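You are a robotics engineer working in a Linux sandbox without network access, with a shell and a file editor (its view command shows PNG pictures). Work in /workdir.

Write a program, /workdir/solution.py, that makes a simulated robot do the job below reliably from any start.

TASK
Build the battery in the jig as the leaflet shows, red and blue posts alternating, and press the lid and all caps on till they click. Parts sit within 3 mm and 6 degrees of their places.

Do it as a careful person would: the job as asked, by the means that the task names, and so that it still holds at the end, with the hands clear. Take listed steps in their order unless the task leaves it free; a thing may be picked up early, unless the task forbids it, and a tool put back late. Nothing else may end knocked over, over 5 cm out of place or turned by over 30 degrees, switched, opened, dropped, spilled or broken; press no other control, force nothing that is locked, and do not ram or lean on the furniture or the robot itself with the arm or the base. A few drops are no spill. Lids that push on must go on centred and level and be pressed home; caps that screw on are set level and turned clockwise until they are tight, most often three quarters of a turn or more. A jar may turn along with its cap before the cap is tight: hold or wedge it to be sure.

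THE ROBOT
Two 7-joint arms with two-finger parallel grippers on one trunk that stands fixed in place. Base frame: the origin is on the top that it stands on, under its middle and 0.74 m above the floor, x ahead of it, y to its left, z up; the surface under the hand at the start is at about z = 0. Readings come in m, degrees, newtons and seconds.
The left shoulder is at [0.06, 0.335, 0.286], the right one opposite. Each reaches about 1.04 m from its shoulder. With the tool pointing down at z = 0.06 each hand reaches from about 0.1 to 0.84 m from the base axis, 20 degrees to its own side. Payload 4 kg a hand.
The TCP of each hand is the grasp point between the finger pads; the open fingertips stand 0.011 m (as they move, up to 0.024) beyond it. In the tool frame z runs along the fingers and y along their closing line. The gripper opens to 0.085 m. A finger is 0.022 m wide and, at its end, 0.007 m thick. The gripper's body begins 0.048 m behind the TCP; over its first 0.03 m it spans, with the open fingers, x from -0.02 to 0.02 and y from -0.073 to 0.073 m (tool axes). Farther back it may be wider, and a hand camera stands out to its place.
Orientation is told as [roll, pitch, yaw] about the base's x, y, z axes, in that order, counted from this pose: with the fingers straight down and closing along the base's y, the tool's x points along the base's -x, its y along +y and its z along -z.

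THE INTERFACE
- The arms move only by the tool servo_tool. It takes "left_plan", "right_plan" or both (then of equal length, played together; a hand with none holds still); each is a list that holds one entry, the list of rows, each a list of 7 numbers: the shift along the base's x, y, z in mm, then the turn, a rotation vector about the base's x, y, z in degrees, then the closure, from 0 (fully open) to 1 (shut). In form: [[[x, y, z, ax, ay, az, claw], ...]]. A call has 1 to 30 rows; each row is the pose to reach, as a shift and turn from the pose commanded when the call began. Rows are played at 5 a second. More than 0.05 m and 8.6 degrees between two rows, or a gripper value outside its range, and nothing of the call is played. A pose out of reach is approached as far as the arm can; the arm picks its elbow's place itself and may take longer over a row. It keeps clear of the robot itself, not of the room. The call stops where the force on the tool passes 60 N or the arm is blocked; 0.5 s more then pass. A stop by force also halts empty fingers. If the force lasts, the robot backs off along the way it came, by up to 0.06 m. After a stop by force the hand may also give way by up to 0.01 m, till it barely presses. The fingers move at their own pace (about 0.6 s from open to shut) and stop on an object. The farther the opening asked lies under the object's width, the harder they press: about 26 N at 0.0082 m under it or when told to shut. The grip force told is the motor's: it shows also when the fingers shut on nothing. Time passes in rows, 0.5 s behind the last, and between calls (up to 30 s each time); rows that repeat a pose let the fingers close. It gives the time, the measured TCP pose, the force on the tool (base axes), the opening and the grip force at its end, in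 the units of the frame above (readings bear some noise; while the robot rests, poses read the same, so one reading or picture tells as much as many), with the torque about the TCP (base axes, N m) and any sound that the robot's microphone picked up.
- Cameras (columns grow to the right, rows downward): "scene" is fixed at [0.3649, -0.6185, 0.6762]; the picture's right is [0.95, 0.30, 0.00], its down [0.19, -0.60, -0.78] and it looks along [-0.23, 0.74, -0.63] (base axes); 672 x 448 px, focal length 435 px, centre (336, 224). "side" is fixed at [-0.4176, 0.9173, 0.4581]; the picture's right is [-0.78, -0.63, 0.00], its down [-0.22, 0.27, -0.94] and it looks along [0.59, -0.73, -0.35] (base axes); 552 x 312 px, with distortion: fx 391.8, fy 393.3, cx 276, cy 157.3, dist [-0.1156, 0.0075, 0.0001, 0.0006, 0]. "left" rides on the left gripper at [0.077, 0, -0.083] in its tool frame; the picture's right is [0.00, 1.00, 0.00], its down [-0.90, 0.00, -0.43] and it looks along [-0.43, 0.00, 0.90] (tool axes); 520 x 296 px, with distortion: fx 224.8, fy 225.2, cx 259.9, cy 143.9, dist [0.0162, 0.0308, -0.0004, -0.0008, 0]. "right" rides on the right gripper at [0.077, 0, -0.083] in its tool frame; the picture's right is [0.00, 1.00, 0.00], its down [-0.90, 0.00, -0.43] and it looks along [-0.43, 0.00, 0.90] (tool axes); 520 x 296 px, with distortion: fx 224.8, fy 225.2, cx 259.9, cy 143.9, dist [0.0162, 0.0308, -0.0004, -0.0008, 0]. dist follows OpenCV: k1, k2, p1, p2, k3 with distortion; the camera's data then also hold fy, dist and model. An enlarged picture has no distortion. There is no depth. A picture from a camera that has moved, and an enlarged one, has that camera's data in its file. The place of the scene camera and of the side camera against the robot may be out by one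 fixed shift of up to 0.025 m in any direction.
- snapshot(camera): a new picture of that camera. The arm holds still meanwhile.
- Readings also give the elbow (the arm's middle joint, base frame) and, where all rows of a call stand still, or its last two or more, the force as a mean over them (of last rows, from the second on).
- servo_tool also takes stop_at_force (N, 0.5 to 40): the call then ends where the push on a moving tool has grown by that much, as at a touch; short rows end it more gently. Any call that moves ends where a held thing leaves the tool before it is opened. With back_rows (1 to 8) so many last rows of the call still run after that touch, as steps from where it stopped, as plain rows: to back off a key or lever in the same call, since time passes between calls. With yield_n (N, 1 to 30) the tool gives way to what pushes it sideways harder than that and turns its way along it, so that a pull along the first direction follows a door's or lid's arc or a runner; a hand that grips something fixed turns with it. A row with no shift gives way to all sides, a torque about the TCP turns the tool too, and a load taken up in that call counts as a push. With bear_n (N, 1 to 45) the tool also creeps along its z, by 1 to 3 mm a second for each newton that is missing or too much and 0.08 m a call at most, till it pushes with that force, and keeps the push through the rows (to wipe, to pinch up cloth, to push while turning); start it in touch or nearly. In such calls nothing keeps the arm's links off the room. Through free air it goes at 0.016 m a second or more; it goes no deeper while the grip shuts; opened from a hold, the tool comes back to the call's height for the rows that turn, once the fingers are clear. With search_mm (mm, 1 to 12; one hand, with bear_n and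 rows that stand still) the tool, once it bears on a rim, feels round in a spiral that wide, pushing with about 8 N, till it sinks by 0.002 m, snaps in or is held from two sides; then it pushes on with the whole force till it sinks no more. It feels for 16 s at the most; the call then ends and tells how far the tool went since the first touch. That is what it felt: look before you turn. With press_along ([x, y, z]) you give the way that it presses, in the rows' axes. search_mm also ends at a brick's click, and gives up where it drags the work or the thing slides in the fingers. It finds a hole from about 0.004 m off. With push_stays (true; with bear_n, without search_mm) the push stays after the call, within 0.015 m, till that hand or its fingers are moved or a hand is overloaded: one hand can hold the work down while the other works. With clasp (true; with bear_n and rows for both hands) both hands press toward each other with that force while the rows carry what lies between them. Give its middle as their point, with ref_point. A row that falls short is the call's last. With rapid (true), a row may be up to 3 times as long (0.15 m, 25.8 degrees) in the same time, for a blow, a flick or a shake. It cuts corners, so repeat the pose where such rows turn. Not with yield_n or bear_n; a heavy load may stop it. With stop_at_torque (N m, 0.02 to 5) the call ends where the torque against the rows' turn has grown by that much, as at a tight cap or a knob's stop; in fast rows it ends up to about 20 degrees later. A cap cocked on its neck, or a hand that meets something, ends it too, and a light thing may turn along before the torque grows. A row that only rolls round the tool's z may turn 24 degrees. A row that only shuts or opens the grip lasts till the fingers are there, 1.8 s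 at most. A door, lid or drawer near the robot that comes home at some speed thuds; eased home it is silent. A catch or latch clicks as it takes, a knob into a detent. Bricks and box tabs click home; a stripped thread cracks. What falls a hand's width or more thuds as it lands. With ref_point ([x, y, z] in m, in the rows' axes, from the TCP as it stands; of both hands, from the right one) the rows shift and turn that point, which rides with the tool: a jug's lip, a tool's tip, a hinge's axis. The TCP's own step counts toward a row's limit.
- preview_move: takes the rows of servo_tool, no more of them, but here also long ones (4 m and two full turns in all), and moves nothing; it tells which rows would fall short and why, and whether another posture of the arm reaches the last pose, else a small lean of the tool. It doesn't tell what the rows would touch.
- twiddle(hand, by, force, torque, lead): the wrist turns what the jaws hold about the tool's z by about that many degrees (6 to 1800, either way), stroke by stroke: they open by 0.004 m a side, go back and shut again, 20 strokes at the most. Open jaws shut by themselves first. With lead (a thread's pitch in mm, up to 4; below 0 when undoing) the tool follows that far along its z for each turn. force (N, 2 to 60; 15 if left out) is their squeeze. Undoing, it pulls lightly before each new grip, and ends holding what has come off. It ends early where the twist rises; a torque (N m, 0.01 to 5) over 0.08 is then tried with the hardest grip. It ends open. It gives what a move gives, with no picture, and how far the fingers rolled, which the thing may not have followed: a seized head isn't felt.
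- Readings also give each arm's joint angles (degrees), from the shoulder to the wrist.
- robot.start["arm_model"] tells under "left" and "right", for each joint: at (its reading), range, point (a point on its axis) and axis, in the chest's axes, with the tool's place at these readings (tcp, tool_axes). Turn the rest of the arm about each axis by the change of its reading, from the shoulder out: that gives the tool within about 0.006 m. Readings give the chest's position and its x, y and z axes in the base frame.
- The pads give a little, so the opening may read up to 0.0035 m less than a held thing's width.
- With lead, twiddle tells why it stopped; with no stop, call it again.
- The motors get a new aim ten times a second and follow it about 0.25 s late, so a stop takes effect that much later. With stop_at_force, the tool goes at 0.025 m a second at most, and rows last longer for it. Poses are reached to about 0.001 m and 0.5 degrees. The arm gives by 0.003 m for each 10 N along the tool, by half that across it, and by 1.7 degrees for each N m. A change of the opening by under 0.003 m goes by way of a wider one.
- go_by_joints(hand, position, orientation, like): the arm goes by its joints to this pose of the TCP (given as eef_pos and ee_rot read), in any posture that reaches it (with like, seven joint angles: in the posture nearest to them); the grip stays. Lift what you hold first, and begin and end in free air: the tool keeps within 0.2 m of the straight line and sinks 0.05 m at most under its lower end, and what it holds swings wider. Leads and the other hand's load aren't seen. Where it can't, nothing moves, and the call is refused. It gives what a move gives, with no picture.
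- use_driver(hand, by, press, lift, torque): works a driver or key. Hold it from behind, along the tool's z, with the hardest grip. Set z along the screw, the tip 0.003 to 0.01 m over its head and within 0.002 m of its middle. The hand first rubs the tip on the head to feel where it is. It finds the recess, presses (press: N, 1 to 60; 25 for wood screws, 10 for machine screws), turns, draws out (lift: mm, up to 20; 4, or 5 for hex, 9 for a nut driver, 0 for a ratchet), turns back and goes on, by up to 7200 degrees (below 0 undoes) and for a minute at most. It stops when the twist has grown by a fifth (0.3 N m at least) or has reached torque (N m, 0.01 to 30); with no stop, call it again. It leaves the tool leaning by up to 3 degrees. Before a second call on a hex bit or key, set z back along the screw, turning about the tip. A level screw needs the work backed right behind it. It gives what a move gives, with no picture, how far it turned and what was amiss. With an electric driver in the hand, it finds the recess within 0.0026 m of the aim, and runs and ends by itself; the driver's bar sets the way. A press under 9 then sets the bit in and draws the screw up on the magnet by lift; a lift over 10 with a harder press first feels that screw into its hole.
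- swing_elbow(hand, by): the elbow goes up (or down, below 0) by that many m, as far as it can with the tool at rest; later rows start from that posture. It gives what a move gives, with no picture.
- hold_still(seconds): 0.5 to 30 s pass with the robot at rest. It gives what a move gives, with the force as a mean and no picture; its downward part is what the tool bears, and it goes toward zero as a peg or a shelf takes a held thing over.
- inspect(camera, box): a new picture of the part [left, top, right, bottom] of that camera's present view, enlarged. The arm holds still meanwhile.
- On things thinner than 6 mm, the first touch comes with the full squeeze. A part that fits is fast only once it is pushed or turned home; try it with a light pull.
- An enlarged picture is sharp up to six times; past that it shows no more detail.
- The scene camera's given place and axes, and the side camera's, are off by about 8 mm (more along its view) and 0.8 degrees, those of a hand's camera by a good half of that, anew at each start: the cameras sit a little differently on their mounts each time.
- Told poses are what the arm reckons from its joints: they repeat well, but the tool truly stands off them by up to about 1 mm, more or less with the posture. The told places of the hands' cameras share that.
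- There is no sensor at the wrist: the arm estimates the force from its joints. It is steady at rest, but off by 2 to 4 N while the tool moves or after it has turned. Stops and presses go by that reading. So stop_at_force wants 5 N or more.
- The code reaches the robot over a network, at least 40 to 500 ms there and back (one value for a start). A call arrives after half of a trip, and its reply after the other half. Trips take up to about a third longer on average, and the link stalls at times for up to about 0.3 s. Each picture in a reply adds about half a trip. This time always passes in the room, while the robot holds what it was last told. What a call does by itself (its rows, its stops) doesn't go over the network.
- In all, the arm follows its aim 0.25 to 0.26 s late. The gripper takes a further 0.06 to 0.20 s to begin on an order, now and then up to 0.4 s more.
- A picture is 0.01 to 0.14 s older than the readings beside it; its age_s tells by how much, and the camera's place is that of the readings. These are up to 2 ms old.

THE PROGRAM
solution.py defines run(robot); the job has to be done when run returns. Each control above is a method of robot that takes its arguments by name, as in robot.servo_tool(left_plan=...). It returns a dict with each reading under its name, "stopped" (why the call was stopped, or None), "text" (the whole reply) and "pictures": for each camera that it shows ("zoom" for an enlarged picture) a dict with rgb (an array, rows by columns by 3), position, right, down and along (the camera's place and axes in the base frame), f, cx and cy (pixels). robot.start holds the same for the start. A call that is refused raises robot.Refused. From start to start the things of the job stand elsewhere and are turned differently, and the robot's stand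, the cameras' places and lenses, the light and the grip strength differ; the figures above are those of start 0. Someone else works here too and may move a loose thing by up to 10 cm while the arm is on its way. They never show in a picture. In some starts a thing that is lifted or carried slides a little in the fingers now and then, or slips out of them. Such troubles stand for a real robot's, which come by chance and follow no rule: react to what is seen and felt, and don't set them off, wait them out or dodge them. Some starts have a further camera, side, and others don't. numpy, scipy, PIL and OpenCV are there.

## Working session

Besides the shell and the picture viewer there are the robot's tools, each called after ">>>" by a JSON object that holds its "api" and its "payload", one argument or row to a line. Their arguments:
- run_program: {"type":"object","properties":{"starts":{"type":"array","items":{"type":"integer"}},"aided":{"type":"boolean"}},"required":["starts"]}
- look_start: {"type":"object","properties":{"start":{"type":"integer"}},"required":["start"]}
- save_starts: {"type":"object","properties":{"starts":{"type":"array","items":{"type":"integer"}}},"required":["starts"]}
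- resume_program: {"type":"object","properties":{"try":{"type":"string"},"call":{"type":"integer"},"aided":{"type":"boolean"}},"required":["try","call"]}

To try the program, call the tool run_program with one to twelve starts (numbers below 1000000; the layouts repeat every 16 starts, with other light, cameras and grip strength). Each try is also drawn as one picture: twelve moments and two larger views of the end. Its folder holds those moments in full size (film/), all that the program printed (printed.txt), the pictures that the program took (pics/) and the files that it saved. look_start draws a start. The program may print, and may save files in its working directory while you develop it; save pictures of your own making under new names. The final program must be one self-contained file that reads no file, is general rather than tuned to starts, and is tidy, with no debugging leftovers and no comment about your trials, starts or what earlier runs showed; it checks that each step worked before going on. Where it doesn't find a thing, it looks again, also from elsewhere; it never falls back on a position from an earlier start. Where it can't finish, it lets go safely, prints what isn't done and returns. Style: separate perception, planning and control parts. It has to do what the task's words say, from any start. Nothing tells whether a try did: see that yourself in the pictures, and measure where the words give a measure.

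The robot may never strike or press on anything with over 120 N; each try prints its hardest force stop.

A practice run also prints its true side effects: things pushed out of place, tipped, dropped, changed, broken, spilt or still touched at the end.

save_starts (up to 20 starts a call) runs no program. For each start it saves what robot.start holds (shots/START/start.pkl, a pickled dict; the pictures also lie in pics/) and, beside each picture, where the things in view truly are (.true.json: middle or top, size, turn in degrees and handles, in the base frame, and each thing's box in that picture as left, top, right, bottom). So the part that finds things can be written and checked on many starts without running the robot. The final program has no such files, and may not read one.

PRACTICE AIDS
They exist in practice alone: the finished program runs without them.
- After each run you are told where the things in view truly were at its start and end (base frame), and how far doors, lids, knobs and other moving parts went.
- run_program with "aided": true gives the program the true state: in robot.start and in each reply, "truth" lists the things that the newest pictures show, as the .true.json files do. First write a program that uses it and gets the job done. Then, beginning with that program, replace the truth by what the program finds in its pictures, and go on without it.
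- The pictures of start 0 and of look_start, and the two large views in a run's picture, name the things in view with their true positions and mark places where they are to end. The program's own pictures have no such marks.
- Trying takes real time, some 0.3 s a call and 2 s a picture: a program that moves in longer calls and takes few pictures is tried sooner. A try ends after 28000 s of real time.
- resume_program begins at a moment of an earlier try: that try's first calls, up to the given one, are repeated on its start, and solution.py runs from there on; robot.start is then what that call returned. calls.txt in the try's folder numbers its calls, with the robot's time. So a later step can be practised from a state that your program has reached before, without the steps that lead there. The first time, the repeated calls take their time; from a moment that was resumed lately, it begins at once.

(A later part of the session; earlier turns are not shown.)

```bash
cd /workdir && cat src/f_job.py
```

```text
# ======================================================================================================
# The job
# ======================================================================================================

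class Hopeless(Exception):
    """The job cannot be carried on."""


class Scout:
    """Finds the things on the bench with the hands' cameras."""

    ARCS = (0.34, 0.42, 0.28, 0.5)

    def __init__(self, pilot, bench):
        self.pilot, self.bench = pilot, bench
        self.missing = []

    def sweep(self, radius):
        """Wide views from an arc round each arm's base."""
        views = []
        for arm in self.pilot.arms:
            roll = -120 * np.sign(arm.posture[5])
            tools = arm.chain.hovering(np.arange(-84, 109, 24) * arm.chain.outward, radius, Pilot.HIGH, 25, roll)
            for tool in tools[self.pilot.space(arm).clearance(tools, OPEN_HAND, 0.02) > 0.01]:
                if self.pilot.reach_viewpoint(arm, tool):
                    views.append(self.pilot.look(arm))
        return views

    def study(self, targets):
        """Takes enlarged views of each target from several sides."""
        pilot, failures = self.pilot, 0
        while failures < 4 and (wanting := [target for target in targets if len(target.views) < target.wanted]):
            offers = []
            for arm in pilot.arms:
                boxes = np.concatenate([self.bench.boxes(), pilot.other(arm).body()])
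                value, tool, shown = best_viewpoint(pilot.space(arm), arm.camera, wanting, boxes)
                offers.append((value * (1 if arm is pilot.busy else 0.3), arm, tool, shown))
            value, arm, tool, shown = max(offers, key=lambda offer: offer[0])
            if not shown:
                return
            if pilot.reach_viewpoint(arm, tool):
                for target in shown:
                    target.views.append(pilot.look(arm, target.point, target.radius))
            else:
                failures += 1

    def calibrate(self, case, views):
        """Finds where the case is and, from that, how the cameras are turned. Tells whether all views agree."""
        for reach in (8 * MM, 3 * MM):
            pose = level(case.pose[:3, 3] * [1, 1, 0], heading(case.pose))
            found = fit(CASE.shape, pose, views, np.concatenate([MAST, placed(pose, JIG)]), reach, ON_BENCH,
                        cameras=[arm.camera for arm in self.pilot.arms])
            case.pose = found.pose
        return found.support > 0.6

    def get_bearings(self):
        """Sweeps till the cameras are set right and agree on the case. Gives the case and the views."""
        views = []
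        for radius in self.ARCS:
            views += self.sweep(radius)
            if all([set_up_camera([view for view in views if view.camera is arm.camera], arm.width)
                    for arm in self.pilot.arms]):
                case = Thing(CASE, find_case(views).pose)
                if self.calibrate(case, views):
                    return self.bench.add(CASE, case.pose), views
        raise Hopeless('the case is not to be seen')

    def survey(self):
        """Finds the fixtures and the parts."""
        bench, (case, views) = self.bench, self.get_bearings()
        self.add_marked(views)
        self.add_trays(case, views)
        rims = [Target(apply(case.pose, [0, 0, 0.08]), 0.1, camera=arm.camera) for arm in self.pilot.arms]
        leads = self.new_leads(views, [])
        self.study(leads + rims)
        views += [view for target in rims for view in target.views]
        self.calibrate(case, views)
        case.pose = label_to_front(case.pose, views, MAST)
        for part in bench.loose(*LARGE_PARTS):
            part.pose = settled(part.kind, fit(part.kind.shape, part.pose, views, bench.screens(part), 5 * MM).pose)
        self.add_rack()
        self.follow_up(leads)
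        self.collect(views, leads)

    def add_new(self, kind, pose):
        """Adds a thing of a kind that is lacking, unless it is known already."""
        middle = apply(pose, kind.shape.middle)
        if self.bench.lacks(kind) and all(norm(other.middle - middle) > 8 * MM for other in self.bench.all(kind)):
            self.bench.add(kind, settled(kind, pose))

    def add_marked(self, views):
        """Adds the things with a red and a blue mark, if need be also from among the colours on the leaflet."""
        bench = self.bench
        for kind in (LEAFLET, *LARGE_PARTS):
            for ignored in ([], *zip(bench.all(LEAFLET))):
                if bench.lacks(kind):
                    for found in find_marked(kind, views, bench.in_sight(*ignored), bench.boxes()):
                        self.add_new(kind, found.pose)

    def add_trays(self, case, views):
        for kind in (CAP_TRAY, LINK_TRAY):
            found = find_tray(kind, views, case.pose, self.bench.boxes())
            if found.support > 0.25:
                self.bench.add(kind, found.pose)

    def add_rack(self):
        """The rack is under the groups that stand upright above the bench."""
        for group in self.bench.all(GROUP):
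            if group.pose[2, 3] > 2 * MM and angle_between(group.pose[:3, 2], UP) < 10:
                slot = self.bench.add(RACK_SLOT, level(group.pose[:3, 3] * [1, 1, 0], heading(group.pose)))
                group.pose = slot.pose @ shift(z=RACK_FLOOR * MM)

    def new_leads(self, views, examined):
        """The likeliest spots for the lacking parts, as targets to study."""
        bench, leads = self.bench, []
        for tint, (kinds, radius) in itertools.product(HUES, ((LARGE_PARTS, 0.1), (SMALL_PARTS, 0.035))):
            kinds = [kind for kind in kinds if tint in kind.marks]
            if lacking := sum(kind.count - len(bench.all(kind)) for kind in kinds):
                done = [lead for lead in examined + leads if lead.kinds == kinds]
                rated = [(spot.votes - 5 * away, spot) for spot in find_spots(views, tint, bench.in_sight(), 0.9)
                         if (away := min(norm(thing.middle - spot.point) for thing in bench.things)) < 0.5
                         and all(norm(lead.point - spot.point) > radius / 3 for lead in done)]
                leads += [Target(spot.point, radius, spot=spot, kinds=kinds)
                          for _, spot in sorted(rated, key=lambda pair: -pair[0])[:lacking]]
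        return leads

    def follow_up(self, leads):
        """Adds the parts that show in the close views of the leads."""
        for lead in leads:
            if any(map(self.bench.lacks, lead.kinds)):
                find, needed = (find_small, 0.6) if lead.kinds[0] in SMALL_PARTS else (find_large, 0.66)
                kind, found = find(lead.kinds, lead.spot, lead.views, self.bench)
                if found.support > needed:
                    self.add_new(kind, found.pose)

    def track_leaflet(self, views):
        """Finds the leaflet anew, as it stands loose and may have been shifted."""
        for leaflet in self.bench.all(LEAFLET):
            x, y, yaw = np.mgrid[-2:3, -1:2, -2:3].reshape(3, -1)
            nearby, screens = leaflet.pose @ shift(0.02 * x, 0.02 * y) @ turn('z', 5 * yaw), self.bench.boxes(leaflet)
            stayed = best_fit(LEAFLET.shape, [leaflet.pose], views, screens, 2 * MM, freedom=ON_BENCH)
            shifted = best_fit(LEAFLET.shape, nearby, views, screens, 0.015, freedom=ON_BENCH)
            if shifted.support > max(stayed.support + 0.2, 0.66):
                leaflet.pose = settled(LEAFLET, shifted.pose)

    def collect(self, views, examined=()):
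        """Adds the lacking parts that show in some wide views."""
        self.track_leaflet(views)
        self.add_marked(views)
        examined = list(examined)
        for _ in range(3):
            leads = self.new_leads(views, examined)
            self.study(leads)
            self.follow_up(leads)
            examined += leads

    def forget(self, part):
        self.bench.things.remove(part)
        self.missing.append(part)

    def look_for(self, part):
        """Looks round the place where a part was lost, then at that very place, then all over the bench."""
        bench, kind, point = self.bench, part.kind, part.middle
        low, high = bounds(bench.boxes())
        under = ((low < point) & (high > point))[:, :2].all(1) & (high[:, 2] < 0.14)
        target = Target(np.r_[point[:2], high[under, 2].max(initial=0)], 0.15)
        self.study([target])
        self.collect(target.views)
        if bench.lacks(kind) and target.views:
            found = fit(kind.shape, part.pose, target.views, bench.boxes(), 5 * MM, backdrop=bench.backdrop(kind))
            if found.support > 0.75:
                self.add_new(kind, found.pose)
        if bench.lacks(kind):
            self.collect(self.sweep(self.ARCS[0]))

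    def search(self, kind):
        """Looks for the parts that were lost, and all over the bench while none of this kind is known."""
        while self.missing:
            self.look_for(self.missing.pop())
        for radius in np.roll(self.ARCS, -1):
            if not self.bench.loose(kind):
                self.collect(self.sweep(radius))
        if not self.bench.loose(kind):
            raise Hopeless(f'no {kind.name} is to be seen')

    def refit(self, arm, thing, likely, freedom, about=None, possible=()):
        """A thing's pose in one picture from where the hand is, if it shows near a likely or a possible one."""
        shape, bench = thing.kind.shape, self.bench
        view = self.pilot.look(arm, thing.middle, shape.radius + 0.012)
        backdrop = np.concatenate([bench.backdrop(thing.kind, thing), placed(arm.tool, arm.hand()[:len(FINGERS)])])
        pose, needed = None, 0.6
        for poses in (likely, possible):
            if len(poses) and needed < 0.83:
                found = best_fit(shape, poses, [view], bench.screens(thing), 5 * MM, 8, backdrop, freedom=freedom,
                                 about=about)
                if found.support > needed:
                    pose = without_spin(found.pose, thing.pose) if thing.kind.round else found.pose
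                needed = max(found.support + 0.08, 0.64)
        return pose

    def check(self, arm, part, *other_poses):
        """Makes sure that a part lies before the hand about as believed."""
        x, y = np.mgrid[-8:9:4, -8:9:4].reshape(2, -1) * MM
        pose = self.refit(arm, part, [part.pose, *other_poses], spread(6, 6, 0.3, 0.3, 0.3, 10),
                          possible=shift(x, y) @ part.pose)
        if pose is None:
            raise Lost(part, 'is not where it was')
        part.pose = settled(part.kind, pose)

    def check_hold(self, arm):
        """Finds how the part lies in the fingers; it may have slid or turned between them."""
        part, pinch = arm.load, arm.tool @ shift(z=fingertip(arm.width) - 4 * MM)
        x, z, swung, twisted = np.c_[np.mgrid[-8:9:4, -8:9:4, -60:61:10, 0:1].reshape(4, -1),
                                     np.mgrid[-4:5:4, -4:5:4, -10:11:10, -18:19:6].reshape(4, -1)]
        slid = pinch @ shift(x * MM, 0, z * MM) @ turn('y', swung) @ inverse(pinch) @ part.pose @ turn('z', twisted)
        pose = self.refit(arm, part, [part.pose], spread(2, 1, 2, 1.5, 8, 1.5), pinch, slid)
        if pose is not None:
            part.pose, arm.hold = pose, inverse(arm.tool) @ pose
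        return pose is not None

    def check_base(self, arm, base):
        """Tells the motion by which the case or the lid seems off its believed pose, as this arm now stands."""
        pose = self.refit(arm, base, [base.pose], spread(3, 3, 0.5, 0.05, 0.05, 2))
        return np.eye(4) if pose is None else pose @ inverse(base.pose)


class Fitter:
    """Brings a part to one seat."""

    STEPS = 30
    EASY, AWKWARD = 8.0, 16.0

    def __init__(self, pilot, scout, bench, seat):
        self.pilot, self.scout, self.bench, self.seat = pilot, scout, bench, seat
        self.kind, self.place = seat.kind, bench.place_of(seat)
        self.detours = None
        self.clicks, self.pressings, self.fumbles, self.doubts = pilot.clicks, 0, 0, 0

    def fill(self):
        if not any(self.attempt(self.advance) for _ in range(self.STEPS)):
            raise Hopeless(f'the {self.seat.name} does not go in')

    def attempt(self, step, *arguments):
        try:
            return step(*arguments)
        except (Trouble, self.pilot.robot.Refused) as trouble:
            print(f'{self.seat.name}: {trouble}')
            self.detours = None
            if isinstance(trouble, Lost):
                self.scout.forget(trouble.part)

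    def advance(self):
        """Takes the next step towards filling the seat, by how things now stand. Tells whether it is filled."""
        for arm in self.pilot.arms:
            if arm.load:
                return self.deliver(arm)
        self.scout.search(self.kind)
        part = min(self.bench.loose(self.kind), key=lambda part: distance(part.pose, self.place))
        if self.kind.press and part.within(self.place, 6 * MM, self.kind.rise - 4 * MM, 15):
            self.pressings += 1
            self.secure(part)
            filled = self.pilot.clicks > self.clicks or self.pressings > 2 and part.within(self.place)
        else:
            filled = part.within(self.place)
        if filled:
            part.seat = self.seat
        return filled or self.fetch()

    def ways(self, detours, *without):
        """The ways straight to the seat, or also those by a new grip on the bench."""
        spaces = self.pilot.spaces(*without)
        if not detours:
            return Ways(self.kind, [self.place], spaces)
        if not self.detours:
            self.detours = Ways(self.kind, [self.place, *resting_poses(self.kind, self.bench, spaces)], spaces)
        return self.detours

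    def fetch(self):
        """Picks up a part that lies loose on the battery, or else the one that is easiest to bring to the seat."""
        parts = self.bench.loose(self.kind)
        astray = [part for part in parts if self.bench.on_battery(part)]
        for detours, step, good in ((False, 15, self.EASY), (True, 15, self.AWKWARD), (True, 5, np.inf)):
            ways = self.ways(detours, *astray)
            move = min((best_move(self.pilot.spaces(part), part, grips_for(self.kind, step), ways.onward)
                        for part in astray or parts), key=lambda move: move.cost)
            if move.cost < good:
                self.fumbles += 1
                if self.fumbles % 5 == 0:
                    self.drag(move.part)
                return self.take(self.pilot.arms[move.arm], move.part, move.tool, move.width)
        self.drag((astray or parts)[0])
        raise Hopeless(f'no hand gets at a {self.kind.name}')

    def drag(self, part):
        """Slides a part out of a corner where the fingers cannot close on it, if there is a way."""
        move, slide = best_drag(self.pilot.spaces(part), part)
        if move.cost == np.inf:
            return
        arm = self.pilot.arms[move.arm]
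        arm.opening = 0.0
        with self.pilot.visit(arm, move.tool, move.tool @ BACK):
            arm.feel(move.tool, then_down=0.012)
            pressing = moved(arm.tool, -3 * MM * UP)
            arm.feel(pressing, moved(pressing, slide), force=20.0)
        arm.feel(arm.tool @ BACK)
        raise Lost(part, 'has been slid out of a corner')

    def take(self, arm, part, tool, width):
        grip, space = inverse(part.pose) @ tool, self.pilot.space(arm, part)
        arm.opening = wide = width + 2 * finger_spare(space, tool, width)
        with self.pilot.visit(arm, tool, tool @ BACK):
            self.scout.check(arm, part)
            planned, tool = tool, part.pose @ grip
            if not slight_change(space, planned, tool):
                return
            arm.feel(tool @ shift(z=-0.025), tool)
            if distance(arm.tool, tool) > 2.5 * MM:
                raise Trouble('the fingers met something on their way to the part')
            arm.set_fingers(0.0)
            if abs((found := arm.width) - width) > 3.5 * MM:
                arm.set_fingers(wide)
                raise Lost(part, 'has gone') if found < 3 * MM else Trouble('the fingers did not close as planned')
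            arm.load, arm.hold = part, inverse(arm.tool) @ part.pose
            if arm.feel(moved(tool, free_lift(space, tool, arm.hand(), part) * UP), force=20.0):
                arm.let_go(wide)
                raise Trouble('the part does not come up')
        self.fumbles = self.doubts = 0

    def deliver(self, arm):
        """Takes the held part to the seat, or to the bench for a new grip."""
        for detours, good in ((False, self.EASY), (True, np.inf)):
            offers = self.ways(detours).places(self.pilot.space(arm), arm.hold, arm.width)
            cost, k, tool = min(offers[self.doubts >= 3:], default=(np.inf, 0, None))
            if cost < good and self.doubts < 6:
                return self.put(arm, tool, None if k else self.bench.all(self.seat.base)[0])
        raise Lost(self.pilot.set_aside(arm), 'was held badly and has been set down')

    def put(self, arm, tool, base):
        """Sets the held part into the seat on its base, or on the bench if no base is given."""
        part, goal, space = arm.load, tool @ arm.hold, self.pilot.space(arm)
        with self.pilot.visit(arm, tool, moved(tool, (self.kind.rise + HOVER) * UP)):
            self.doubts += 1
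            if not self.scout.check_hold(arm) and base:
                raise Trouble('the part does not show in the fingers as it should')
            seeming = self.scout.check_base(arm, base) if base else np.eye(4)
            planned, tool = tool, seeming @ goal @ inverse(arm.hold)
            if not slight_change(space, planned, tool):
                return
            self.lower(arm, tool, base)
            if base and self.kind.press and self.pilot.clicks <= self.clicks:
                arm.push(self.kind.press)
            arm.let_go(arm.width + 2 * np.clip(finger_spare(space, arm.tool, arm.width), 2.5 * MM, 4.5 * MM))
            part.pose = settled(self.kind, moved(seeming @ goal, (part.pose[2, 3] - goal[2, 3]) * UP))
            arm.glide(arm.tool @ BACK)
        self.scout.check(arm, part, seeming @ goal)
        part.pose = inverse(seeming) @ part.pose

    def lower(self, arm, tool, base):
        """Lowers the held part till it bears, and makes sure that it has entered its seat."""
        rise = self.kind.rise
        if not arm.feel(moved(tool, (rise + HOVER / 2) * UP), moved(tool, rise * UP)):
            arm.feel(moved(tool, (rise - 2 * MM) * UP), moved(tool, 3 * MM * UP), then_down=0.012)
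        if base and arm.tool[2, 3] - tool[2, 3] > 8 * MM:
            arm.feel_round(10.0)
        if arm.tool[2, 3] - tool[2, 3] > 8 * MM:
            raise Trouble('the part came down on something')

    def secure(self, part):
        """Presses the part, and the earlier ones that may have come loose under it, while a click is missing."""
        earlier = [other for other in self.bench.things if other.seat and other.kind.press]
        parts = [part] + sorted(earlier, key=lambda other: other.kind is not LID)
        for harder, other in itertools.product((2, 10, 2), parts):
            if self.pilot.clicks < len(parts):
                self.press(other, other.kind.press + harder * min(self.pressings, 2))

    def press(self, part, force):
        """Presses a part home with the shut fingertips, if a hand gets at it."""
        move = best_press(self.pilot.spaces(part), part)
        if move.cost == np.inf:
            return
        arm = self.pilot.arms[move.arm]
        arm.opening = 0.0
        with self.pilot.visit(arm, move.tool, move.tool @ BACK):
            arm.feel(moved(move.tool, 3 * MM * UP), then_down=0.015)
            arm.push(force)
            part.pose = moved(part.pose, (arm.tool[2, 3] - move.tool[2, 3] + MM) * UP)
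            arm.glide(move.tool @ BACK)
        self.scout.check(arm, part, level(part.pose[:3, 3], heading(part.pose)))


def run(robot):
    bench, steps = Bench(), leaflet_steps()
    pilot = Pilot(robot, bench)
    scout = Scout(pilot, bench)
    try:
        pilot.get_ready()
        scout.survey()
        for _ in range(2 * len(steps)):
            if empty := bench.empty(steps):
                Fitter(pilot, scout, bench, empty[0]).fill()
    except (Hopeless, Trouble, robot.Refused) as reason:
        print(f'Stopped: {reason}.')
    pilot.withdraw()
    silent = sum(seat.kind.press > 0 for seat in steps) - pilot.clicks
    if empty := bench.empty(steps):
        print(f'Not done: {", ".join(seat.name for seat in empty)}.')
    elif silent > 0:
        print(f'Not done: all parts are in place, but {silent} of the lid and caps gave no lasting click.')
    else:
        print('The battery is built.')
```

```bash
cd /workdir && cat src/b_models.py && cat dev/off.py && cat build.py dev/wrap.py
```

```text
# ======================================================================================================
# Models of the robot and of the things (sizes in mm)
# ======================================================================================================

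OPEN = 0.085
COLUMN = together(rod(np.array([0, 0, -0.05]), [0, 0, 0.22], 0.05), rod(np.array([0, 0, 0.27]), [0, 0, 0.29], 0.06),
                  box((-80, 0), (-35, 35), (0, 75), 4))
MAST = together(rod(np.array([0, 0, -0.05]), [0, 0, 0.022], 0.052), box((-31, 31), (-31, 31), (0, 95), 5),
                box((-100, 77), (-28, 28), (96, 109), 4), rod(np.array([0, 0, 0.1]), [-0.267, 0, 0.9], 0.026))


def fingertip(width):
    """How far the fingertips stand beyond the TCP at this opening."""
    return (np.sqrt(57.05 ** 2 - (width / MM / 2 - 5.1) ** 2) - 32.7) * MM


def hand_boxes(width, spare):
    """The hand in the tool's frame, with fingers anywhere from this width to that much more on each side."""
    tip, inner = fingertip(width) / MM, width / MM / 2
    outer = inner + spare / MM
    knuckle = outer + 31
    linkage = np.maximum(knuckle, 69)
    fingers = [piece for s in (-1, 1) for piece in (
        box((-11, 11), (s * inner, s * (outer + 7.5)), (tip - 38, tip), 0.6),
        box((-11, 11), (s * inner, s * (outer + 13.5)), (tip - 42, tip - 6.5), 0.8),
        box((-18, 18), (s * inner, s * knuckle), (-90, tip - 42), 2))]
    return together(
        *fingers,
        box((-20, 20), (-(knuckle + linkage) / 2, (knuckle + linkage) / 2), (-90, tip - 56), 2),
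        box((-20, 20), (-linkage, linkage), (-102, tip - 74), 3),
        box((-55, -35), (-17, 17), (-124, -82), 3),
        box((36, 100), (-14, 14), (-122, -79), 4),
        box((36, 73), (-42, 42), (-160, -138), 8),
        rod(np.array([0, 0, -0.25]), [0, 0, -0.118], 0.04),
        rod(np.array([0, 0, -0.31]), [0, 0, -0.26], 0.048))


def pads(width):
    """How the fingers look to the hand's camera."""
    tip, inner = fingertip(width) / MM, width / MM / 2
    corner = [(6.6 + 4.2 * np.cos(a), tip - 4.2 + 4.2 * np.sin(a)) for a in np.arange(7) * np.pi / 12]
    side = [(10.8, tip - 37), *corner]
    pad = np.array([(s * x, inner + y, z) for x, z in side for s in (-1, 1) for y in (-0.1, 6.7)]) * MM
    return Shape([solid for s in (-1, 1) for solid in (
        Solid(pad * [1, s, 1], tint='black', creases=False, spacing=MM),
        block((-9, 9), (s * (inner + 2), s * (inner + 14)), (tip - 60, tip - 6), tint='black', spacing=None))])


OPEN_HAND, SHUT_HAND = hand_boxes(OPEN, 0.0), hand_boxes(0.0, 0.0)
FINGERS = OPEN_HAND[:6]


@dataclass
class Pinch:
    """Where pads can hold a part: the frame's y is the closing line, the patch its half size in x and z (mm)."""

    pose: np.ndarray
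    width: float
    patch: tuple
    cost: float = 0.0


@dataclass(eq=False)
class Kind:
    """A sort of thing.

    Marks are its coloured spots, spins its symmetries and rests its poses on the bench. It is free of its seat
    when lifted by the rise. If it has a press (N), it clicks home under that, and the button is a place for it.
    """

    name: str
    shape: Shape
    boxes: np.ndarray = None
    count: int = 1
    marks: dict = field(default_factory=dict)
    pinches: list = field(default_factory=list)
    spins: np.ndarray = field(default_factory=lambda: turn('z', [0]))
    rests: list = field(default_factory=list)
    rise: float = 0.0
    press: float = 0.0
    button: tuple = None

    def __post_init__(self):
        if self.boxes is None:
            self.boxes = together(*[box(*np.c_[solid.vertices.min(0), solid.vertices.max(0)] / MM)
                                    for solid in self.shape.solids])
        self.rests = [moved(rest, -self.lowest(rest) * UP) for rest in self.rests]

    def lowest(self, pose):
        return apply(pose, self.shape.vertices)[:, 2].min()

    @property
    def round(self):
        return len(self.spins) > 4


# In the case's frame the label faces -x and cell 1, at the red mark, lies towards +y.
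CELL_Y = (2.5 - np.arange(6)) * 24.6
POST_X = 22.25
RACK_FLOOR, CELL_FLOOR = 6.0, 12.0
COLLAR_TOP = 73.0
LINK_SEAT, LID_SEAT = CELL_FLOOR + COLLAR_TOP + 5, 77.3
VENT_X, STRIP_TOP = 6.0, 38.8
TERMINAL_X, TERMINAL_SEAT = -30.0, 28.8
TERMINAL_Y = {'red': 61.5, 'blue': -61.5}
COARSE, FINE = {'spacing': 3 * MM}, {'spacing': 1.2 * MM}
ALL_ROUND = turn('z', np.arange(0, 360, 15))
FLIPS = np.array([np.eye(4), turn('x', 180), turn('y', 180), turn('z', 180)])

JIG = together(box((-70.5, 70.5), (-102.5, 102.5), (0, 8)),
               *[box((s * 43.4, s * 56), (-60, 60), (0, 25.5)) for s in (-1, 1)],
               *[box((-30, 30), (s * 75.1, s * 87.7), (0, 25.5)) for s in (-1, 1)])

CASE = Kind(
    'case', Shape([block((-43.4, 43.4), (-75.1, 75.1), (8, 82), tint='green', creases=False, **COARSE)]),
    together(*[box((s * 40.8, s * 43.4), (-75.1, 75.1), (8, 82)) for s in (-1, 1)],
             *[box((-43.4, 43.4), (s * 72.5, s * 75.1), (8, 82)) for s in (-1, 1)],
             *[box((-41, 41), (y + 11, y + 13.6), (8, 80)) for y in CELL_Y[1:]], *JIG),
    marks={'red': (-43.4, 60.5, 62), 'blue': (-43.4, -60.5, 62)})

RACK_SLOT = Kind('rack', Shape([block((-58.5, 58.5), (-30, 30), (0, RACK_FLOOR), **COARSE)]
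                               + [block((-38, 38), (s * 10.5, s * 15.5), (6, 16), **COARSE) for s in (-1, 1)]))

LINK_TRAY = Kind('link tray', Shape([block((-124.3, 124.3), (-33.7, 33.7), (0, 6), **COARSE)] + [
    block((-111.7, 111.7), (s * 15.6, s * 21.6), (6, 13.8), **COARSE) for s in (-1, 1)]))

CAP_TRAY = Kind('cap tray', Shape(
    [block((-53, 53), (-97.6, 97.6), (0, 6), **COARSE), block((-40.1, 40.1), (-38.6, 85.9), (6, 17), **COARSE),
     block((-40, 40), (-86.5, -55.8), (6, 16.8), **COARSE)],
    [rim(x, y, 17, 6.3, count=12) for x in (-27.6, 27.6) for y in (-24.5, 23.7, 71.9)]))

SLOPE = turn('y', -60)
LEAFLET = Kind(
    'leaflet',
    Shape([block((1, 310), (-210, 210), (-1, 0), pose=SLOPE, spacing=12 * MM),
           block((18, 86), (-157.5, -43.5), (0, 0.1), pose=SLOPE, tint='black', creases=False)]),
    np.concatenate([placed(SLOPE, together(box((0, 310), (-210, 210), (-6, 0), 3))),
                    placed(shift(0.19) @ turn('y', -100), together(box((0, 250), (-210, 210), (0, 30), 5)))]),
    marks={'red': (15, -55.5, 26), 'blue': (15, -145, 26)}, rests=[np.eye(4)])

GROUP = Kind(
    'plate group',
    Shape([block((-39, 39), (-9.85, 9.85), (0, 62.5), **COARSE)] + [
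        solid for x, tint in ((-POST_X, 'red'), (POST_X, 'blue')) for solid in (
            block((x - 12.15, x + 12.15), (-10.1, 10.1), (63.7, 68.9), bevel=1, tint=tint),
            lathe([(6.55, 68.9), (6.55, COLLAR_TOP)], x, sides=20, tint=tint, creases=False),
            lathe([(4.05, COLLAR_TOP), (4.05, 84.7), (2.55, 87)], x, sides=20, creases=False))]),
    count=6, marks={'red': (-POST_X, 0, 69), 'blue': (POST_X, 0, 69)},
    pinches=[Pinch(level([0, 0, 79.5 * MM], 90), 52.6 * MM, (1, 5.2)),
             Pinch(shift(z=50 * MM), 20.2 * MM, (11, 12), 1), Pinch(level([0, 0, 40 * MM], 90), 78 * MM, (8, 12), 6)],
    rests=[np.eye(4), *turn('x', [90, -90]), *turn('y', [90, -90])], rise=0.076)

LINK = Kind(
    'cell link',
    Shape([block((-20.5, 20.5), (-7.75, 7.75), (-5, 5), tint='yellow', **FINE)],
          [rim(x, 0, 5 * side, 5.37, side) for x in (-12.3, 12.3) for side in (-1, 1)]),
    count=5, marks={'yellow': (0, 0, 0)},
    pinches=[*[Pinch(shift(x * MM), 15.5 * MM, (9, 5), abs(x) / 5) for x in (0, -11, 11)],
             Pinch(turn('x', 90), 10 * MM, (7, 7.5), 1), Pinch(turn('z', 90), 41 * MM, (7.5, 5), 3)],
    spins=FLIPS, rests=[np.eye(4), turn('x', 90)], rise=0.018)

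LID = Kind(
    'lid',
    Shape([block((-47.1, 47.1), (-78.7, 78.7), (0, 26.4), **COARSE),
           block((VENT_X - 13.65, VENT_X + 13.65), (-74.3, 74.3), (26.4, STRIP_TOP), **COARSE)] + [
        solid for tint, y in TERMINAL_Y.items() for solid in (
            lathe([(11, 26.4), (11, TERMINAL_SEAT)], TERMINAL_X, y, tint=tint, creases=False),
            lathe([(5, TERMINAL_SEAT), (5, 37.1), (4, 40)], TERMINAL_X, y, sides=20, creases=False))],
        [rim(VENT_X, y, STRIP_TOP, 6.15) for y in CELL_Y]),
    marks={tint: (TERMINAL_X, y, TERMINAL_SEAT) for tint, y in TERMINAL_Y.items()},
    pinches=[Pinch(level(np.array([VENT_X, 0, 33]) * MM, 90), 27.6 * MM, (10, 5.8))],
    rests=[np.eye(4)], rise=0.012, press=27, button=(-19, 0, 26.4))

VENT_CAP = Kind(
    'vent cap',
    Shape([lathe(profile, tint='yellow', creases=False, **FINE)
           for profile in ([(4, -11), (5.5, -8.5), (5.5, -1)], [(9, -1), (9, 9.7), (8, 11)])]),
    count=6, marks={'yellow': (0, 0, 2)}, pinches=[Pinch(shift(z=4.5 * MM), 18 * MM, (1.5, 5.2))],
    spins=ALL_ROUND, rests=[np.eye(4), turn('y', 90), turn('y', 180)], rise=0.014, press=14, button=(0, 0, 11))

TERMINAL_CAP = {tint: Kind(
    f'{tint} terminal cap', Shape([lathe([(9.5, -8.5), (9.5, 4.1), (8, 8.5)], tint=tint, **FINE)]),
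    marks={tint: (0, 0, 0)}, pinches=[Pinch(shift(z=-1.5 * MM), 19 * MM, (1.5, 5.5))],
    spins=ALL_ROUND, rests=[np.eye(4), turn('y', 90), turn('y', 180)], rise=0.015, press=14, button=(0, 0, 8.5))
    for tint in TERMINAL_Y}

LARGE_PARTS, SMALL_PARTS = [GROUP, LID], [LINK, VENT_CAP, *TERMINAL_CAP.values()]
PARTS = LARGE_PARTS + SMALL_PARTS


@dataclass
class Seat:
    """Where a part belongs, in the frame of the thing that carries it."""

    name: str
    kind: Kind
    base: Kind
    pose: np.ndarray


def leaflet_steps():
    """The seats in the order in which the leaflet fills them."""
    def seat(where, kind, base, position, yaw=0):
        return Seat(f'{kind.name} {where}'.strip(), kind, base, level(np.multiply(position, MM), yaw))

    odd_then_even = (0, 2, 4, 1, 3, 5)
    return [
        *[seat(f'in cell {k + 1}', GROUP, CASE, (0, CELL_Y[k], CELL_FLOOR), 180 * k) for k in odd_then_even],
        *[seat(f'{k + 1}-{k + 2}', LINK, CASE, (POST_X * (-1) ** k, CELL_Y[k:k + 2].mean(), LINK_SEAT), 90)
          for k in odd_then_even[:-1]],
        seat('', LID, CASE, (0, 0, LID_SEAT)),
        *[seat(f'of cell {k + 1}', VENT_CAP, LID, (VENT_X, y, STRIP_TOP + 1)) for k, y in enumerate(CELL_Y)],
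        *[seat('', TERMINAL_CAP[tint], LID, (TERMINAL_X, y, TERMINAL_SEAT + 8.5)) for tint, y in TERMINAL_Y.items()]]


@dataclass(eq=False)
class Thing:
    """A thing where it is believed to be, with the seat that it fills."""

    kind: Kind
    pose: np.ndarray
    seat: Seat = None

    @property
    def middle(self):
        return apply(self.pose, self.kind.shape.middle)

    def boxes(self):
        return placed(self.pose, self.kind.boxes)

    def within(self, place, sideways=3 * MM, upwards=3 * MM, degrees=6):
        own = inverse(place) @ self.pose
        turned = angle_between(own[:3, 2], UP) if self.kind.round else turn_between(own, self.kind.spins).min()
        return norm(own[:2, 3]) < sideways and own[2, 3] < upwards and turned < degrees

    def mark(self, tint):
        return apply(self.pose, np.multiply(self.kind.marks[tint], MM))


class Bench:
    """All that is known to be on the bench, and the haunts: the places where things of the job have been found."""

    def __init__(self):
        self.things, self.haunts = [], []

    def add(self, kind, pose):
        self.things.append(Thing(kind, pose))
        if kind is not LEAFLET:
            self.haunts.append(pose[:3, 3])
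        return self.things[-1]

    def all(self, kind):
        return [thing for thing in self.things if thing.kind is kind]

    def loose(self, *kinds):
        return [thing for thing in self.things if thing.kind in kinds and not thing.seat]

    def lacks(self, kind):
        return len(self.all(kind)) < kind.count

    def place_of(self, seat):
        return self.all(seat.base)[0].pose @ seat.pose

    def empty(self, seats):
        return [seat for seat in seats if not any(thing.seat is seat for thing in self.things)]

    def on_battery(self, part):
        x, y, _ = apply(inverse(self.all(CASE)[0].pose), part.middle) / MM
        return abs(x) < 48 and abs(y) < 80

    def in_sight(self, *without):
        """The things, but for those named and those under the lid."""
        covered = (GROUP, LINK) if any(lid.seat for lid in self.all(LID)) else ()
        return [thing for thing in self.things if thing not in without and thing.kind not in covered]

    def boxes(self, *without):
        return np.concatenate([MAST] + [thing.boxes() for thing in self.in_sight(*without)])

    def screens(self, thing):
        """The boxes that may hide a thing."""
        return np.concatenate([self.boxes(thing), placed(thing.pose, JIG) if thing.kind is CASE else NOTHING])

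    def backdrop(self, kind, *without):
        """The boxes of those pieces of parts that have the colours of a kind."""
        return np.array([piece for part in self.in_sight(*without) if part.kind in PARTS
                         for piece, solid in zip(part.boxes(), part.kind.shape.solids)
                         if solid.tint in kind.marks]).reshape(-1, 5, 4)

    def hazards(self):
        """Boxes behind the bench and over the leaflet, where a falling part would do harm."""
        behind, over = box((-900, -20), (-1500, 1500), (0, 900)), box((-30, 200), (-230, 230), (0, 900))
        return np.concatenate([[behind]] + [placed(leaflet.pose, over[None]) for leaflet in self.all(LEAFLET)])

    def fence(self):
        """Boxes over whatever else may stand away from the haunts: on the bench, behind the leaflet and overhead."""
        if self.lacks(LEAFLET):
            return together(box((250, 900), (-1500, 1500), (0, 300)), box((-500, 900), (-1500, 1500), (0, 120)),
                            box((660, 900), (-1500, 1500), (0, 1500)))
        wall = bounds(self.all(LEAFLET)[0].boxes())[1][:, 0].max() / MM + 20
        x, y, _ = np.transpose(self.haunts) / MM
        strips = np.arange(-1200, 1200, 100)
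        begins = np.where(np.abs(y - strips[:, None] - 50) < 270, x + 220, -500).max(1)
        around = together(box((wall, 1200), (-1500, 1500), (0, 900)), box((-1200, -600), (-1500, 1500), (0, 900)),
                          box((-1200, 1200), (-1500, 1500), (900, 1500)))
        return np.concatenate([box((begins, 900), (strips, strips + 100), (0, 110)), around])
# offline helpers on top of the final modules
import sys,os,pickle,time,glob,json
sys.path.insert(0,'/workdir/dev')
for _f in sorted(glob.glob('/workdir/src/*.py')): exec(compile(open(_f).read(),_f,'exec'))
from sheet import sheet
np.set_printoptions(precision=4,suppress=True,linewidth=170)
NONE=np.zeros((0,5,4))
def old_views(run):
    ps=pickle.load(open(f'/workdir/runs/{run}/pics.pkl','rb')); cams={}; out=[]
    for p in ps:
        if p['cam'] not in('left','right'): continue
        tool=p['tool'] if 'tool' in p else frame(p['read'][p['cam']+'_eef_pos'],Rotation.from_euler('xyz',p['read'][p['cam']+'_ee_rot'],degrees=True).as_matrix()@np.diag([-1.,1,-1]))
        w=p['read'][p['cam']+'_grip_width'] if 'read' in p else .085
        c=cams.setdefault(p['cam'],Camera(p,tool)); v=View(p,c,tool,placed(tool,hand_boxes(w,0.)[:6])); v.tag=p['tag']; v.tool=tool; v.width=w; out.append(v)
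    return out,cams
def overlay(v,items,scale=2,boxes=NONE):
    im=cv2.resize(v.rgb[...,::-1],None,fx=scale,fy=scale,interpolation=cv2.INTER_CUBIC)
    for sh,T in items:
        P,O,m=match_edges(sh,T,v,boxes,.6*MM); px=v.pixel_size(T[:3,3])
        for p,k in zip(v.project(P),m):
            cv2.circle(im,tuple(np.round(((p+.5)*scale-.5)*8).astype(int)),9,(255,255,0) if abs(k)<max(.3*MM,1.2*px) else (255,0,255),-1,cv2.LINE_AA,3)
    return im
def records(run):
    out=[]
    with open(f'/workdir/runs/{run}/rec.pkl','rb') as f:
        while True:
            try: out.append(pickle.load(f))
            except Exception: return out
def decode(r): return dict(r,pictures={k:dict(p,rgb=cv2.imdecode(p['rgb'],1)) for k,p in r['pictures'].items()})
class Replay:
    class Refused(Exception): pass
    def __init__(s,run): s.rec=records(run); s.start=decode(s.rec[0][2]); s.i=0
    def __getattr__(s,name):
        def call(**kw):
            s.i+=1; n,k,r=s.rec[s.i]; assert n==name,(s.i,n,name)
            if 'refused' in r: raise s.Refused(r['refused'])
            return decode(r)
        return call
def rec_views(run):
    """all views of a run, with the logged mounts"""
    rp=Replay(run); bench=Bench(); pilot=Pilot(rp,bench); vs=[]
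    for i,(n,kw,r) in enumerate(rp.rec):
        if 'left_eef_pos' in r:
            for a in pilot.arms: a.read(r)
        if n=='inspect':
            a=pilot.arms[kw['camera']=='right']
            v=View(decode(r)['pictures']['zoom'],a.camera,a.tool,np.concatenate([a.body(len(FINGERS)),pilot.other(a).body()])); v.n=i; v.tool=a.tool; v.width=a.width; v.wide=kw['box'][2]-kw['box'][0]>=519; vs.append(v)
    for l in open(f'/workdir/runs/{run}/log.txt'):
        if ' calibrate [' in l:
            for a,m in zip(pilot.arms,eval(l[l.index('['):l.rindex(']')+1].replace('array','np.array'))): a.camera.mount=m*1e-3
    return vs,pilot,bench
def _p(T): return f"[{T[0,3]*1e3:.1f} {T[1,3]*1e3:.1f} {T[2,3]*1e3:.1f} yaw {heading(T):.2f} tilt {angle_between(T[:3,2],UP):.1f}]"
def calibrated(run):
    """views of an old survey run, calibrated (cached)"""
    vs,pilot,bench=rec_views(run); cams=[a.camera for a in pilot.arms]; fn=f'/workdir/runs/{run}/cal.pkl'
    for c in cams: balance_colours([v for v in vs if v.wide and v.camera is c][:9])
    if not os.path.exists(fn):
        W=[v for v in vs if v.wide]
        for c in cams: c.mount=np.zeros(6); mount_by_fingers([v for v in W if v.camera is c],W[0].width)
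        f=find_case(W)
        for reach in (0.008,0.003): f=fit(CASE.shape,level(f.pose[:3,3]*[1,1,0],heading(f.pose)),vs,np.concatenate([MAST,placed(f.pose,CASE.boxes[-5:])]),reach,ON_BENCH,cameras=cams)
        pickle.dump((f.pose,[c.mount for c in cams]),open(fn,'wb'))
    pose,ms=pickle.load(open(fn,'rb'))
    for c,m in zip(cams,ms): c.mount=m
    bench.add(CASE,pose); return vs,pilot,bench
def tri(obs):
    A=np.zeros((3,3));b=np.zeros(3)
    for v,uv in obs:
        d=v.rays(np.array([uv],float))[0];M=np.eye(3)-np.outer(d,d);A+=M;b+=M@v.eye
    X=np.linalg.solve(A,b); return X,[round(float(norm(v.project(X)-uv)),1) for v,uv in obs]
KINDS={k.name:k for k in [CASE,RACK_SLOT,LINK_TRAY,CAP_TRAY,LEAFLET]+PARTS}
def loaded(run,fixed=('case','rack','link tray','cap tray','leaflet','lid','plate group')):
    import re
    vs,pilot,bench=rec_views(run)
    for a in pilot.arms: balance_colours([v for v in vs if v.wide and v.camera is a.camera][:9])
    for a in re.findall(r' add (.*?) \[(\S+) (\S+) (\S+) yaw (\S+) tilt (\S+)\]',open(f'/workdir/runs/{run}/log.txt').read()):
        if a[0] in fixed: bench.add(KINDS[a[0]],level(np.array(a[1:4],float)*1e-3,float(a[4])))
    if run.startswith('012'):
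        fn=f'/workdir/runs/{run}/cal.pkl'; case=bench.all(CASE)[0]
        if not os.path.exists(fn):
            R=records(run)
            for a in pilot.arms: mount_by_fingers([v for v in vs if v.wide and v.camera is a.camera][:9],vs[0].width)
            Scout(pilot,bench).calibrate(case,[v for v in vs if R[v.n][1]['box'][2]-R[v.n][1]['box'][0]>190]); print(_p(case.pose))
            pickle.dump((case.pose,[a.camera.mount for a in pilot.arms]),open(fn,'wb'))
        case.pose,ms=pickle.load(open(fn,'rb'))
        for a,m in zip(pilot.arms,ms): a.camera.mount=m
    return {v.n:v for v in vs},pilot,bench
def crop(im,v,point,r=130,scale=2):
    c=np.clip(v.project(point)*scale,[r*1.75,r],np.array(im.shape[1::-1])-[r*1.75,r]).astype(int); w=int(r*1.75)
    im=im[c[1]-r:c[1]+r,c[0]-w:c[0]+w].copy(); cv2.putText(im,str(v.n),(4,20),0,.7,(255,0,255),2); return im
def pickles(run,name):
    out=[]
    with open(f'/workdir/runs/{run}/{name}.pkl','rb') as f:
        while True:
            try: out.append(pickle.load(f))
            except Exception: return out
def state_at(run,n):
    """pilot, bench and seat as they stood at the last checkpoint up to call n"""
    st=[s for s in pickles(run,'states') if s['n']<=n][-1]; rp=Replay(run); b=Bench(); pilot=Pilot(rp,b)
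    b.things=[Thing(KINDS[t[0]],*t[1:]) for t in st['things']]; b.haunts=st.get('haunts') or [t[1][:3,3] for t in pickles(run,'states')[0]['things'] if t[0]!='leaflet']
    r=[r for _,_,r in rp.rec[:st['n']+1] if 'left_eef_pos' in r][-1]
    for a,(cam,sh,a.opening,k,a.hold,a.shunned) in zip(pilot.arms,st['arms']):
        vars(a.camera).update(cam); a.load=None if k is None else b.things[k]; a.read(r)
    return pilot,b,[s for s in leaflet_steps() if s.name==st['seat']][0]
def refits(run):
    V,pilot,_=loaded(run)
    for n,i,held,things,a,k,r in pickles(run,'fits'):
        b=Bench(); b.things=[Thing(KINDS[t[0]],*t[1:]) for t in things]; yield V[n],b,b.things[i],held,a,k,r
def marks(v,b,th,pose,tag=''):
    P,_,m=match_edges(th.kind.shape,pose,v,b.screens(th),.6*MM,b.backdrop(th.kind,th)); im=v.rgb[...,::-1].copy()
    for p,k in zip(v.project(P),m): cv2.circle(im,tuple(np.round(p).astype(int)),1,(255,255,0) if abs(k)<max(.55*MM,1.2*v.pixel_size(th.middle)) else (255,0,255),-1)
    cv2.putText(im,f'{tag} {v.n}',(4,20),0,.6,(255,0,255),2); return im
import glob,sys
text='\n\n\n'.join(open(f).read().strip('\n') for f in sorted(glob.glob('/workdir/src/*.py')))+'\n'
if 'final' not in sys.argv:
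    text+='\n\n'+open('/workdir/dev/wrap.py').read()
    for a in sys.argv[1:]: text+='\n\n'+open(f'/workdir/dev/{a}.py').read()
open('/workdir/solution.py','w').write(text); compile(text,'s','exec'); print(text.count('\n'),'lines')
# ---------------- development wrapper (not part of the final file)
import os, sys, pickle, time, traceback
np.set_printoptions(precision=4, suppress=True, linewidth=190)
_S = dict(t=0.0, n=0, pics=0, truth={})
def _p(T): 
    return f"[{T[0,3]*1e3:.1f} {T[1,3]*1e3:.1f} {T[2,3]*1e3:.1f} yaw {heading(T):.1f} tilt {angle_between(T[:3,2],UP):.1f}]"
def log(*a): print(f"{_S['t']:.0f}s #{_S['n']}", *a, file=_S.get('log', sys.stdout))
class _Rec:
    def __init__(s, robot):
        s.r = robot; s.start = robot.start; s.Refused = robot.Refused; s.f = open('rec.pkl', 'wb'); s.put('start', {}, robot.start)
    def put(s, name, kw, r):
        r = dict(r); r['pictures'] = {k: dict(p, rgb=cv2.imencode('.png', p['rgb'])[1]) for k, p in r.get('pictures', {}).items()}
        pickle.dump((name, kw, r), s.f); s.f.flush()
    def __getattr__(s, name):
        def call(**kw):
            _S['n'] += 1
            try: r = getattr(s.r, name)(**kw)
            except s.Refused as e:
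                log('REFUSED', name, e); s.put(name, kw, {'refused': str(e)}); raise
            s.put(name, kw, r); _S['t'] = r.get('time', _S['t'])
            extra = [l for l in r['text'].split('\n') if not l.startswith(('left_', 'right_', 'chest', 'time', 'left joints', 'right joints'))]
            if name == 'servo_tool' and extra:
                side = 'left' if 'left_plan' in kw else 'right'
                log('  reply', r[side + '_eef_pos'], 'F', r[side + '_ft_force'], 'w', r[side + '_grip_width'], ' | '.join(extra)[:230])
            elif name in ('swing_elbow', 'go_by_joints'): log('  ' + name, kw['hand'], r[kw['hand'] + '_joint angles'])
            return r
        return call
def _spy(owner, name, show):
    old = owner[name] if isinstance(owner, dict) else getattr(owner, name)
    def new(*a, **k):
        t = time.process_time(); r = old(*a, **k); m = show(r, *a, **k)
        if m: log(name, m, f'cpu {time.process_time()-t:.1f}' if time.process_time() - t > .5 else '')
        return r
    owner.__setitem__(name, new) if isinstance(owner, dict) else setattr(owner, name, new)
_G = globals()
_spy(Bench, 'add', lambda r, *a: f'{r.kind.name} {_p(r.pose)}')
_spy(Pilot, 'go', lambda r, s, arm, goal: f'{arm.side} {_p(arm.tool)} q {np.round(arm.joints).astype(int)}')
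_spy(_G, 'find_case', lambda r, *a: f'{_p(r.pose)} {r.support:.2f}')
_spy(Scout, 'calibrate', lambda r, s, c, v: str([(a.camera.mount * 1e3).round(2) for a in s.pilot.arms]))
_spy(_G, 'find_marked', lambda r, k, *a: f'{k.name} {[round(float(f.support), 2) for f in r]}')
_spy(_G, 'find_small', lambda r, k, spot, views, *a: f'{spot.tint} {np.rint(spot.point * 1e3)} views {[v.n for v in views]} ' + (f'{r[0].name} {_p(r[1].pose)} {r[1].support:.2f}' if r[0] else 'none'))
def _tag(v, *a): v.n = _S['n']
_spy(Pilot, 'look', _tag)
_spy(Trouble, '__init__', lambda r, s, m: 'TROUBLE ' + m)
def _truth(s, arm, thing):
    if 'truth' not in s.pilot.robot.start or thing.kind is CASE: return ''
    T = s.pilot.robot.snapshot(camera=arm.side).get('truth') or []
    T = [t for t in T if t['name'].split()[-1] == thing.kind.name.split()[-1]]
    if not T: return ' no truth'
    t = min(T, key=lambda t: norm(t['centre'] - thing.middle))
    return f" err {((thing.middle - t['centre']) * 1e3).round(1)} true tilt {t['tilt']} yaw {t['yaw']}"
_refit = Scout.refit
def _refit2(s, arm, thing, *a, **k):
    old = thing.pose; r = _refit(s, arm, thing, *a, **k); new = old if r is None else r; d = step_of(inverse(arm.tool) @ new @ inverse(old) @ arm.tool)
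    log('  refit', 'held' if thing is arm.load else '', thing.kind.name, f"sup {_S['sup']:.2f}", 'NONE' if r is None else _p(new), 'moved', ((new - old)[:3, 3] * 1e3).round(1), np.degrees(d[3:]).round(1), _truth(s, arm, Thing(thing.kind, new)))
    with open('fits.pkl', 'ab') as f: pickle.dump((_S['view'], s.bench.things.index(thing), thing is arm.load, [(t.kind.name, t.pose, t.seat and t.seat.name) for t in s.bench.things], a, k, r), f)
    return r
Scout.refit = _refit2
_spy(Pilot, 'look', lambda v, *a: _S.update(view=v.n))
_spy(_G, 'best_fit', lambda r, *a, **k: _S.update(sup=r.support))
def _before(owner, name, show):
    old = getattr(owner, name)
    def new(*a, **k):
        m = show(*a, **k)
        if m: log(name, m)
        return old(*a, **k)
    setattr(owner, name, new)
_before(Fitter, 'take', lambda s, arm, part, tool, w: f'{arm.side} {part.kind.name} {_p(part.pose)} w {w*1e3:.0f} lean {angle_between(tool[:3,2],-UP):.0f} in tool {((inverse(tool) @ part.pose)[:3,3]*1e3).round(1)}')
_before(Fitter, 'put', lambda s, arm, tool, base: f'{arm.side} {"seat" if base else "bench"} {_p(tool @ arm.hold)} lean {angle_between(tool[:3,2],-UP):.0f}')
_spy(Fitter, 'lower', lambda r, s, arm, tool, base: f'off {((arm.tool - tool)[:3, 3] * 1e3).round(1)}')
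_spy(Arm, 'set_fingers', lambda r, arm, o: f'{o*1e3:.1f} -> {arm.width*1e3:.1f} F {arm.force}')
def _save(s):
    seat = s.seat
    st = dict(things=[(t.kind.name, t.pose, t.seat and t.seat.name) for t in s.bench.things], seat=seat.name, seen=[(t.kind.name, t.pose) for t in s.scout.missing], clicks=s.pilot.clicks, haunts=s.bench.haunts,
              arms=[(vars(a.camera), a.chain.shoulder, a.opening, s.bench.things.index(a.load) if a.load else None, a.hold, a.shunned) for a in s.pilot.arms], tools=[a.tool for a in s.pilot.arms], n=_S['n'])
    with open('states.pkl', 'ab') as f: pickle.dump(st, f)
    return seat.name
_before(Fitter, 'advance', _save)
_spy(Fitter, 'fill', lambda r, s: f'DONE {s.seat.name} clicks {s.pilot.clicks}')
_before(Fitter, 'press', lambda s, part, F: f'{part.kind.name} {_p(part.pose)} {F} N')
def _resume(robot):
    """when resumed at a checkpoint of an earlier try, take over its state"""
    import glob
    pos = np.array([robot.start[s + '_eef_pos'] for s in ('left', 'right')]); best = None
    for fn in sorted(glob.glob('/workdir/runs/*/states.pkl')):
        with open(fn, 'rb') as f:
            while True:
                try: st = pickle.load(f)
                except Exception: break
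                e = np.abs(pos - [t[:3, 3] for t in st['tools']]).max()
                if fn.split('_start')[-1].split('/')[0].split('_')[0] == os.getcwd().split('_start')[-1].split('_')[0] and (best is None or e < best[0] - 1e-5): best = (e, st, fn)
    e, st, fn = best; _S['n'] = st['n']; log('resumed', fn, e)
    first = pickle.load(open(fn.replace('states', 'rec'), 'rb'))[2]
    for k in ('arm_model',): robot.start.setdefault(k, first[k])
    robot.start['pictures'] = {s: dict(rgb=np.zeros((9, 9, 3)), position=[0, 0, 0], right=[1, 0, 0], down=[0, 1, 0], along=[0, 0, 1], f=1, cx=1, cy=1) for s in ('left', 'right')}
    kinds = {k.name: k for k in [CASE, RACK_SLOT, LINK_TRAY, CAP_TRAY, LEAFLET] + PARTS}
    def survey(s):
        s.bench.things[:] = [Thing(kinds[n], p, next((x for x in steps if x.name == f), f)) for n, p, f in st['things']]; s.missing = [Thing(kinds[n], p) for n, p in st['seen']]; s.pilot.arms[0].clicks = st['clicks']; s.bench.haunts = st.get('haunts') or [t[1][:3, 3] for t in pickle.load(open(fn, 'rb'))['things'] if t[0] != 'leaflet']
        for a, (cam, sh, a.opening, k, a.hold, a.shunned) in zip(s.pilot.arms, st['arms']):
            vars(a.camera).update(cam); a.load = None if k is None else s.bench.things[k]
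        log('calibrate', str([(a.camera.mount * 1e3).round(2) for a in s.pilot.arms]))
    Scout.survey = survey; Pilot.get_ready = lambda s: None
    steps = leaflet_steps(); _G['leaflet_steps'] = lambda: steps[[s.name for s in steps].index(st['seat']):]
_run = run
def run(robot):
    _S['log'] = open('log.txt', 'w', buffering=1)
    try:
        if robot.start.get('time', 1) > 0: _resume(robot)
        _run(_Rec(robot))
    except BaseException: log(traceback.format_exc()); raise
    log('END cpu', round(time.process_time()))
```

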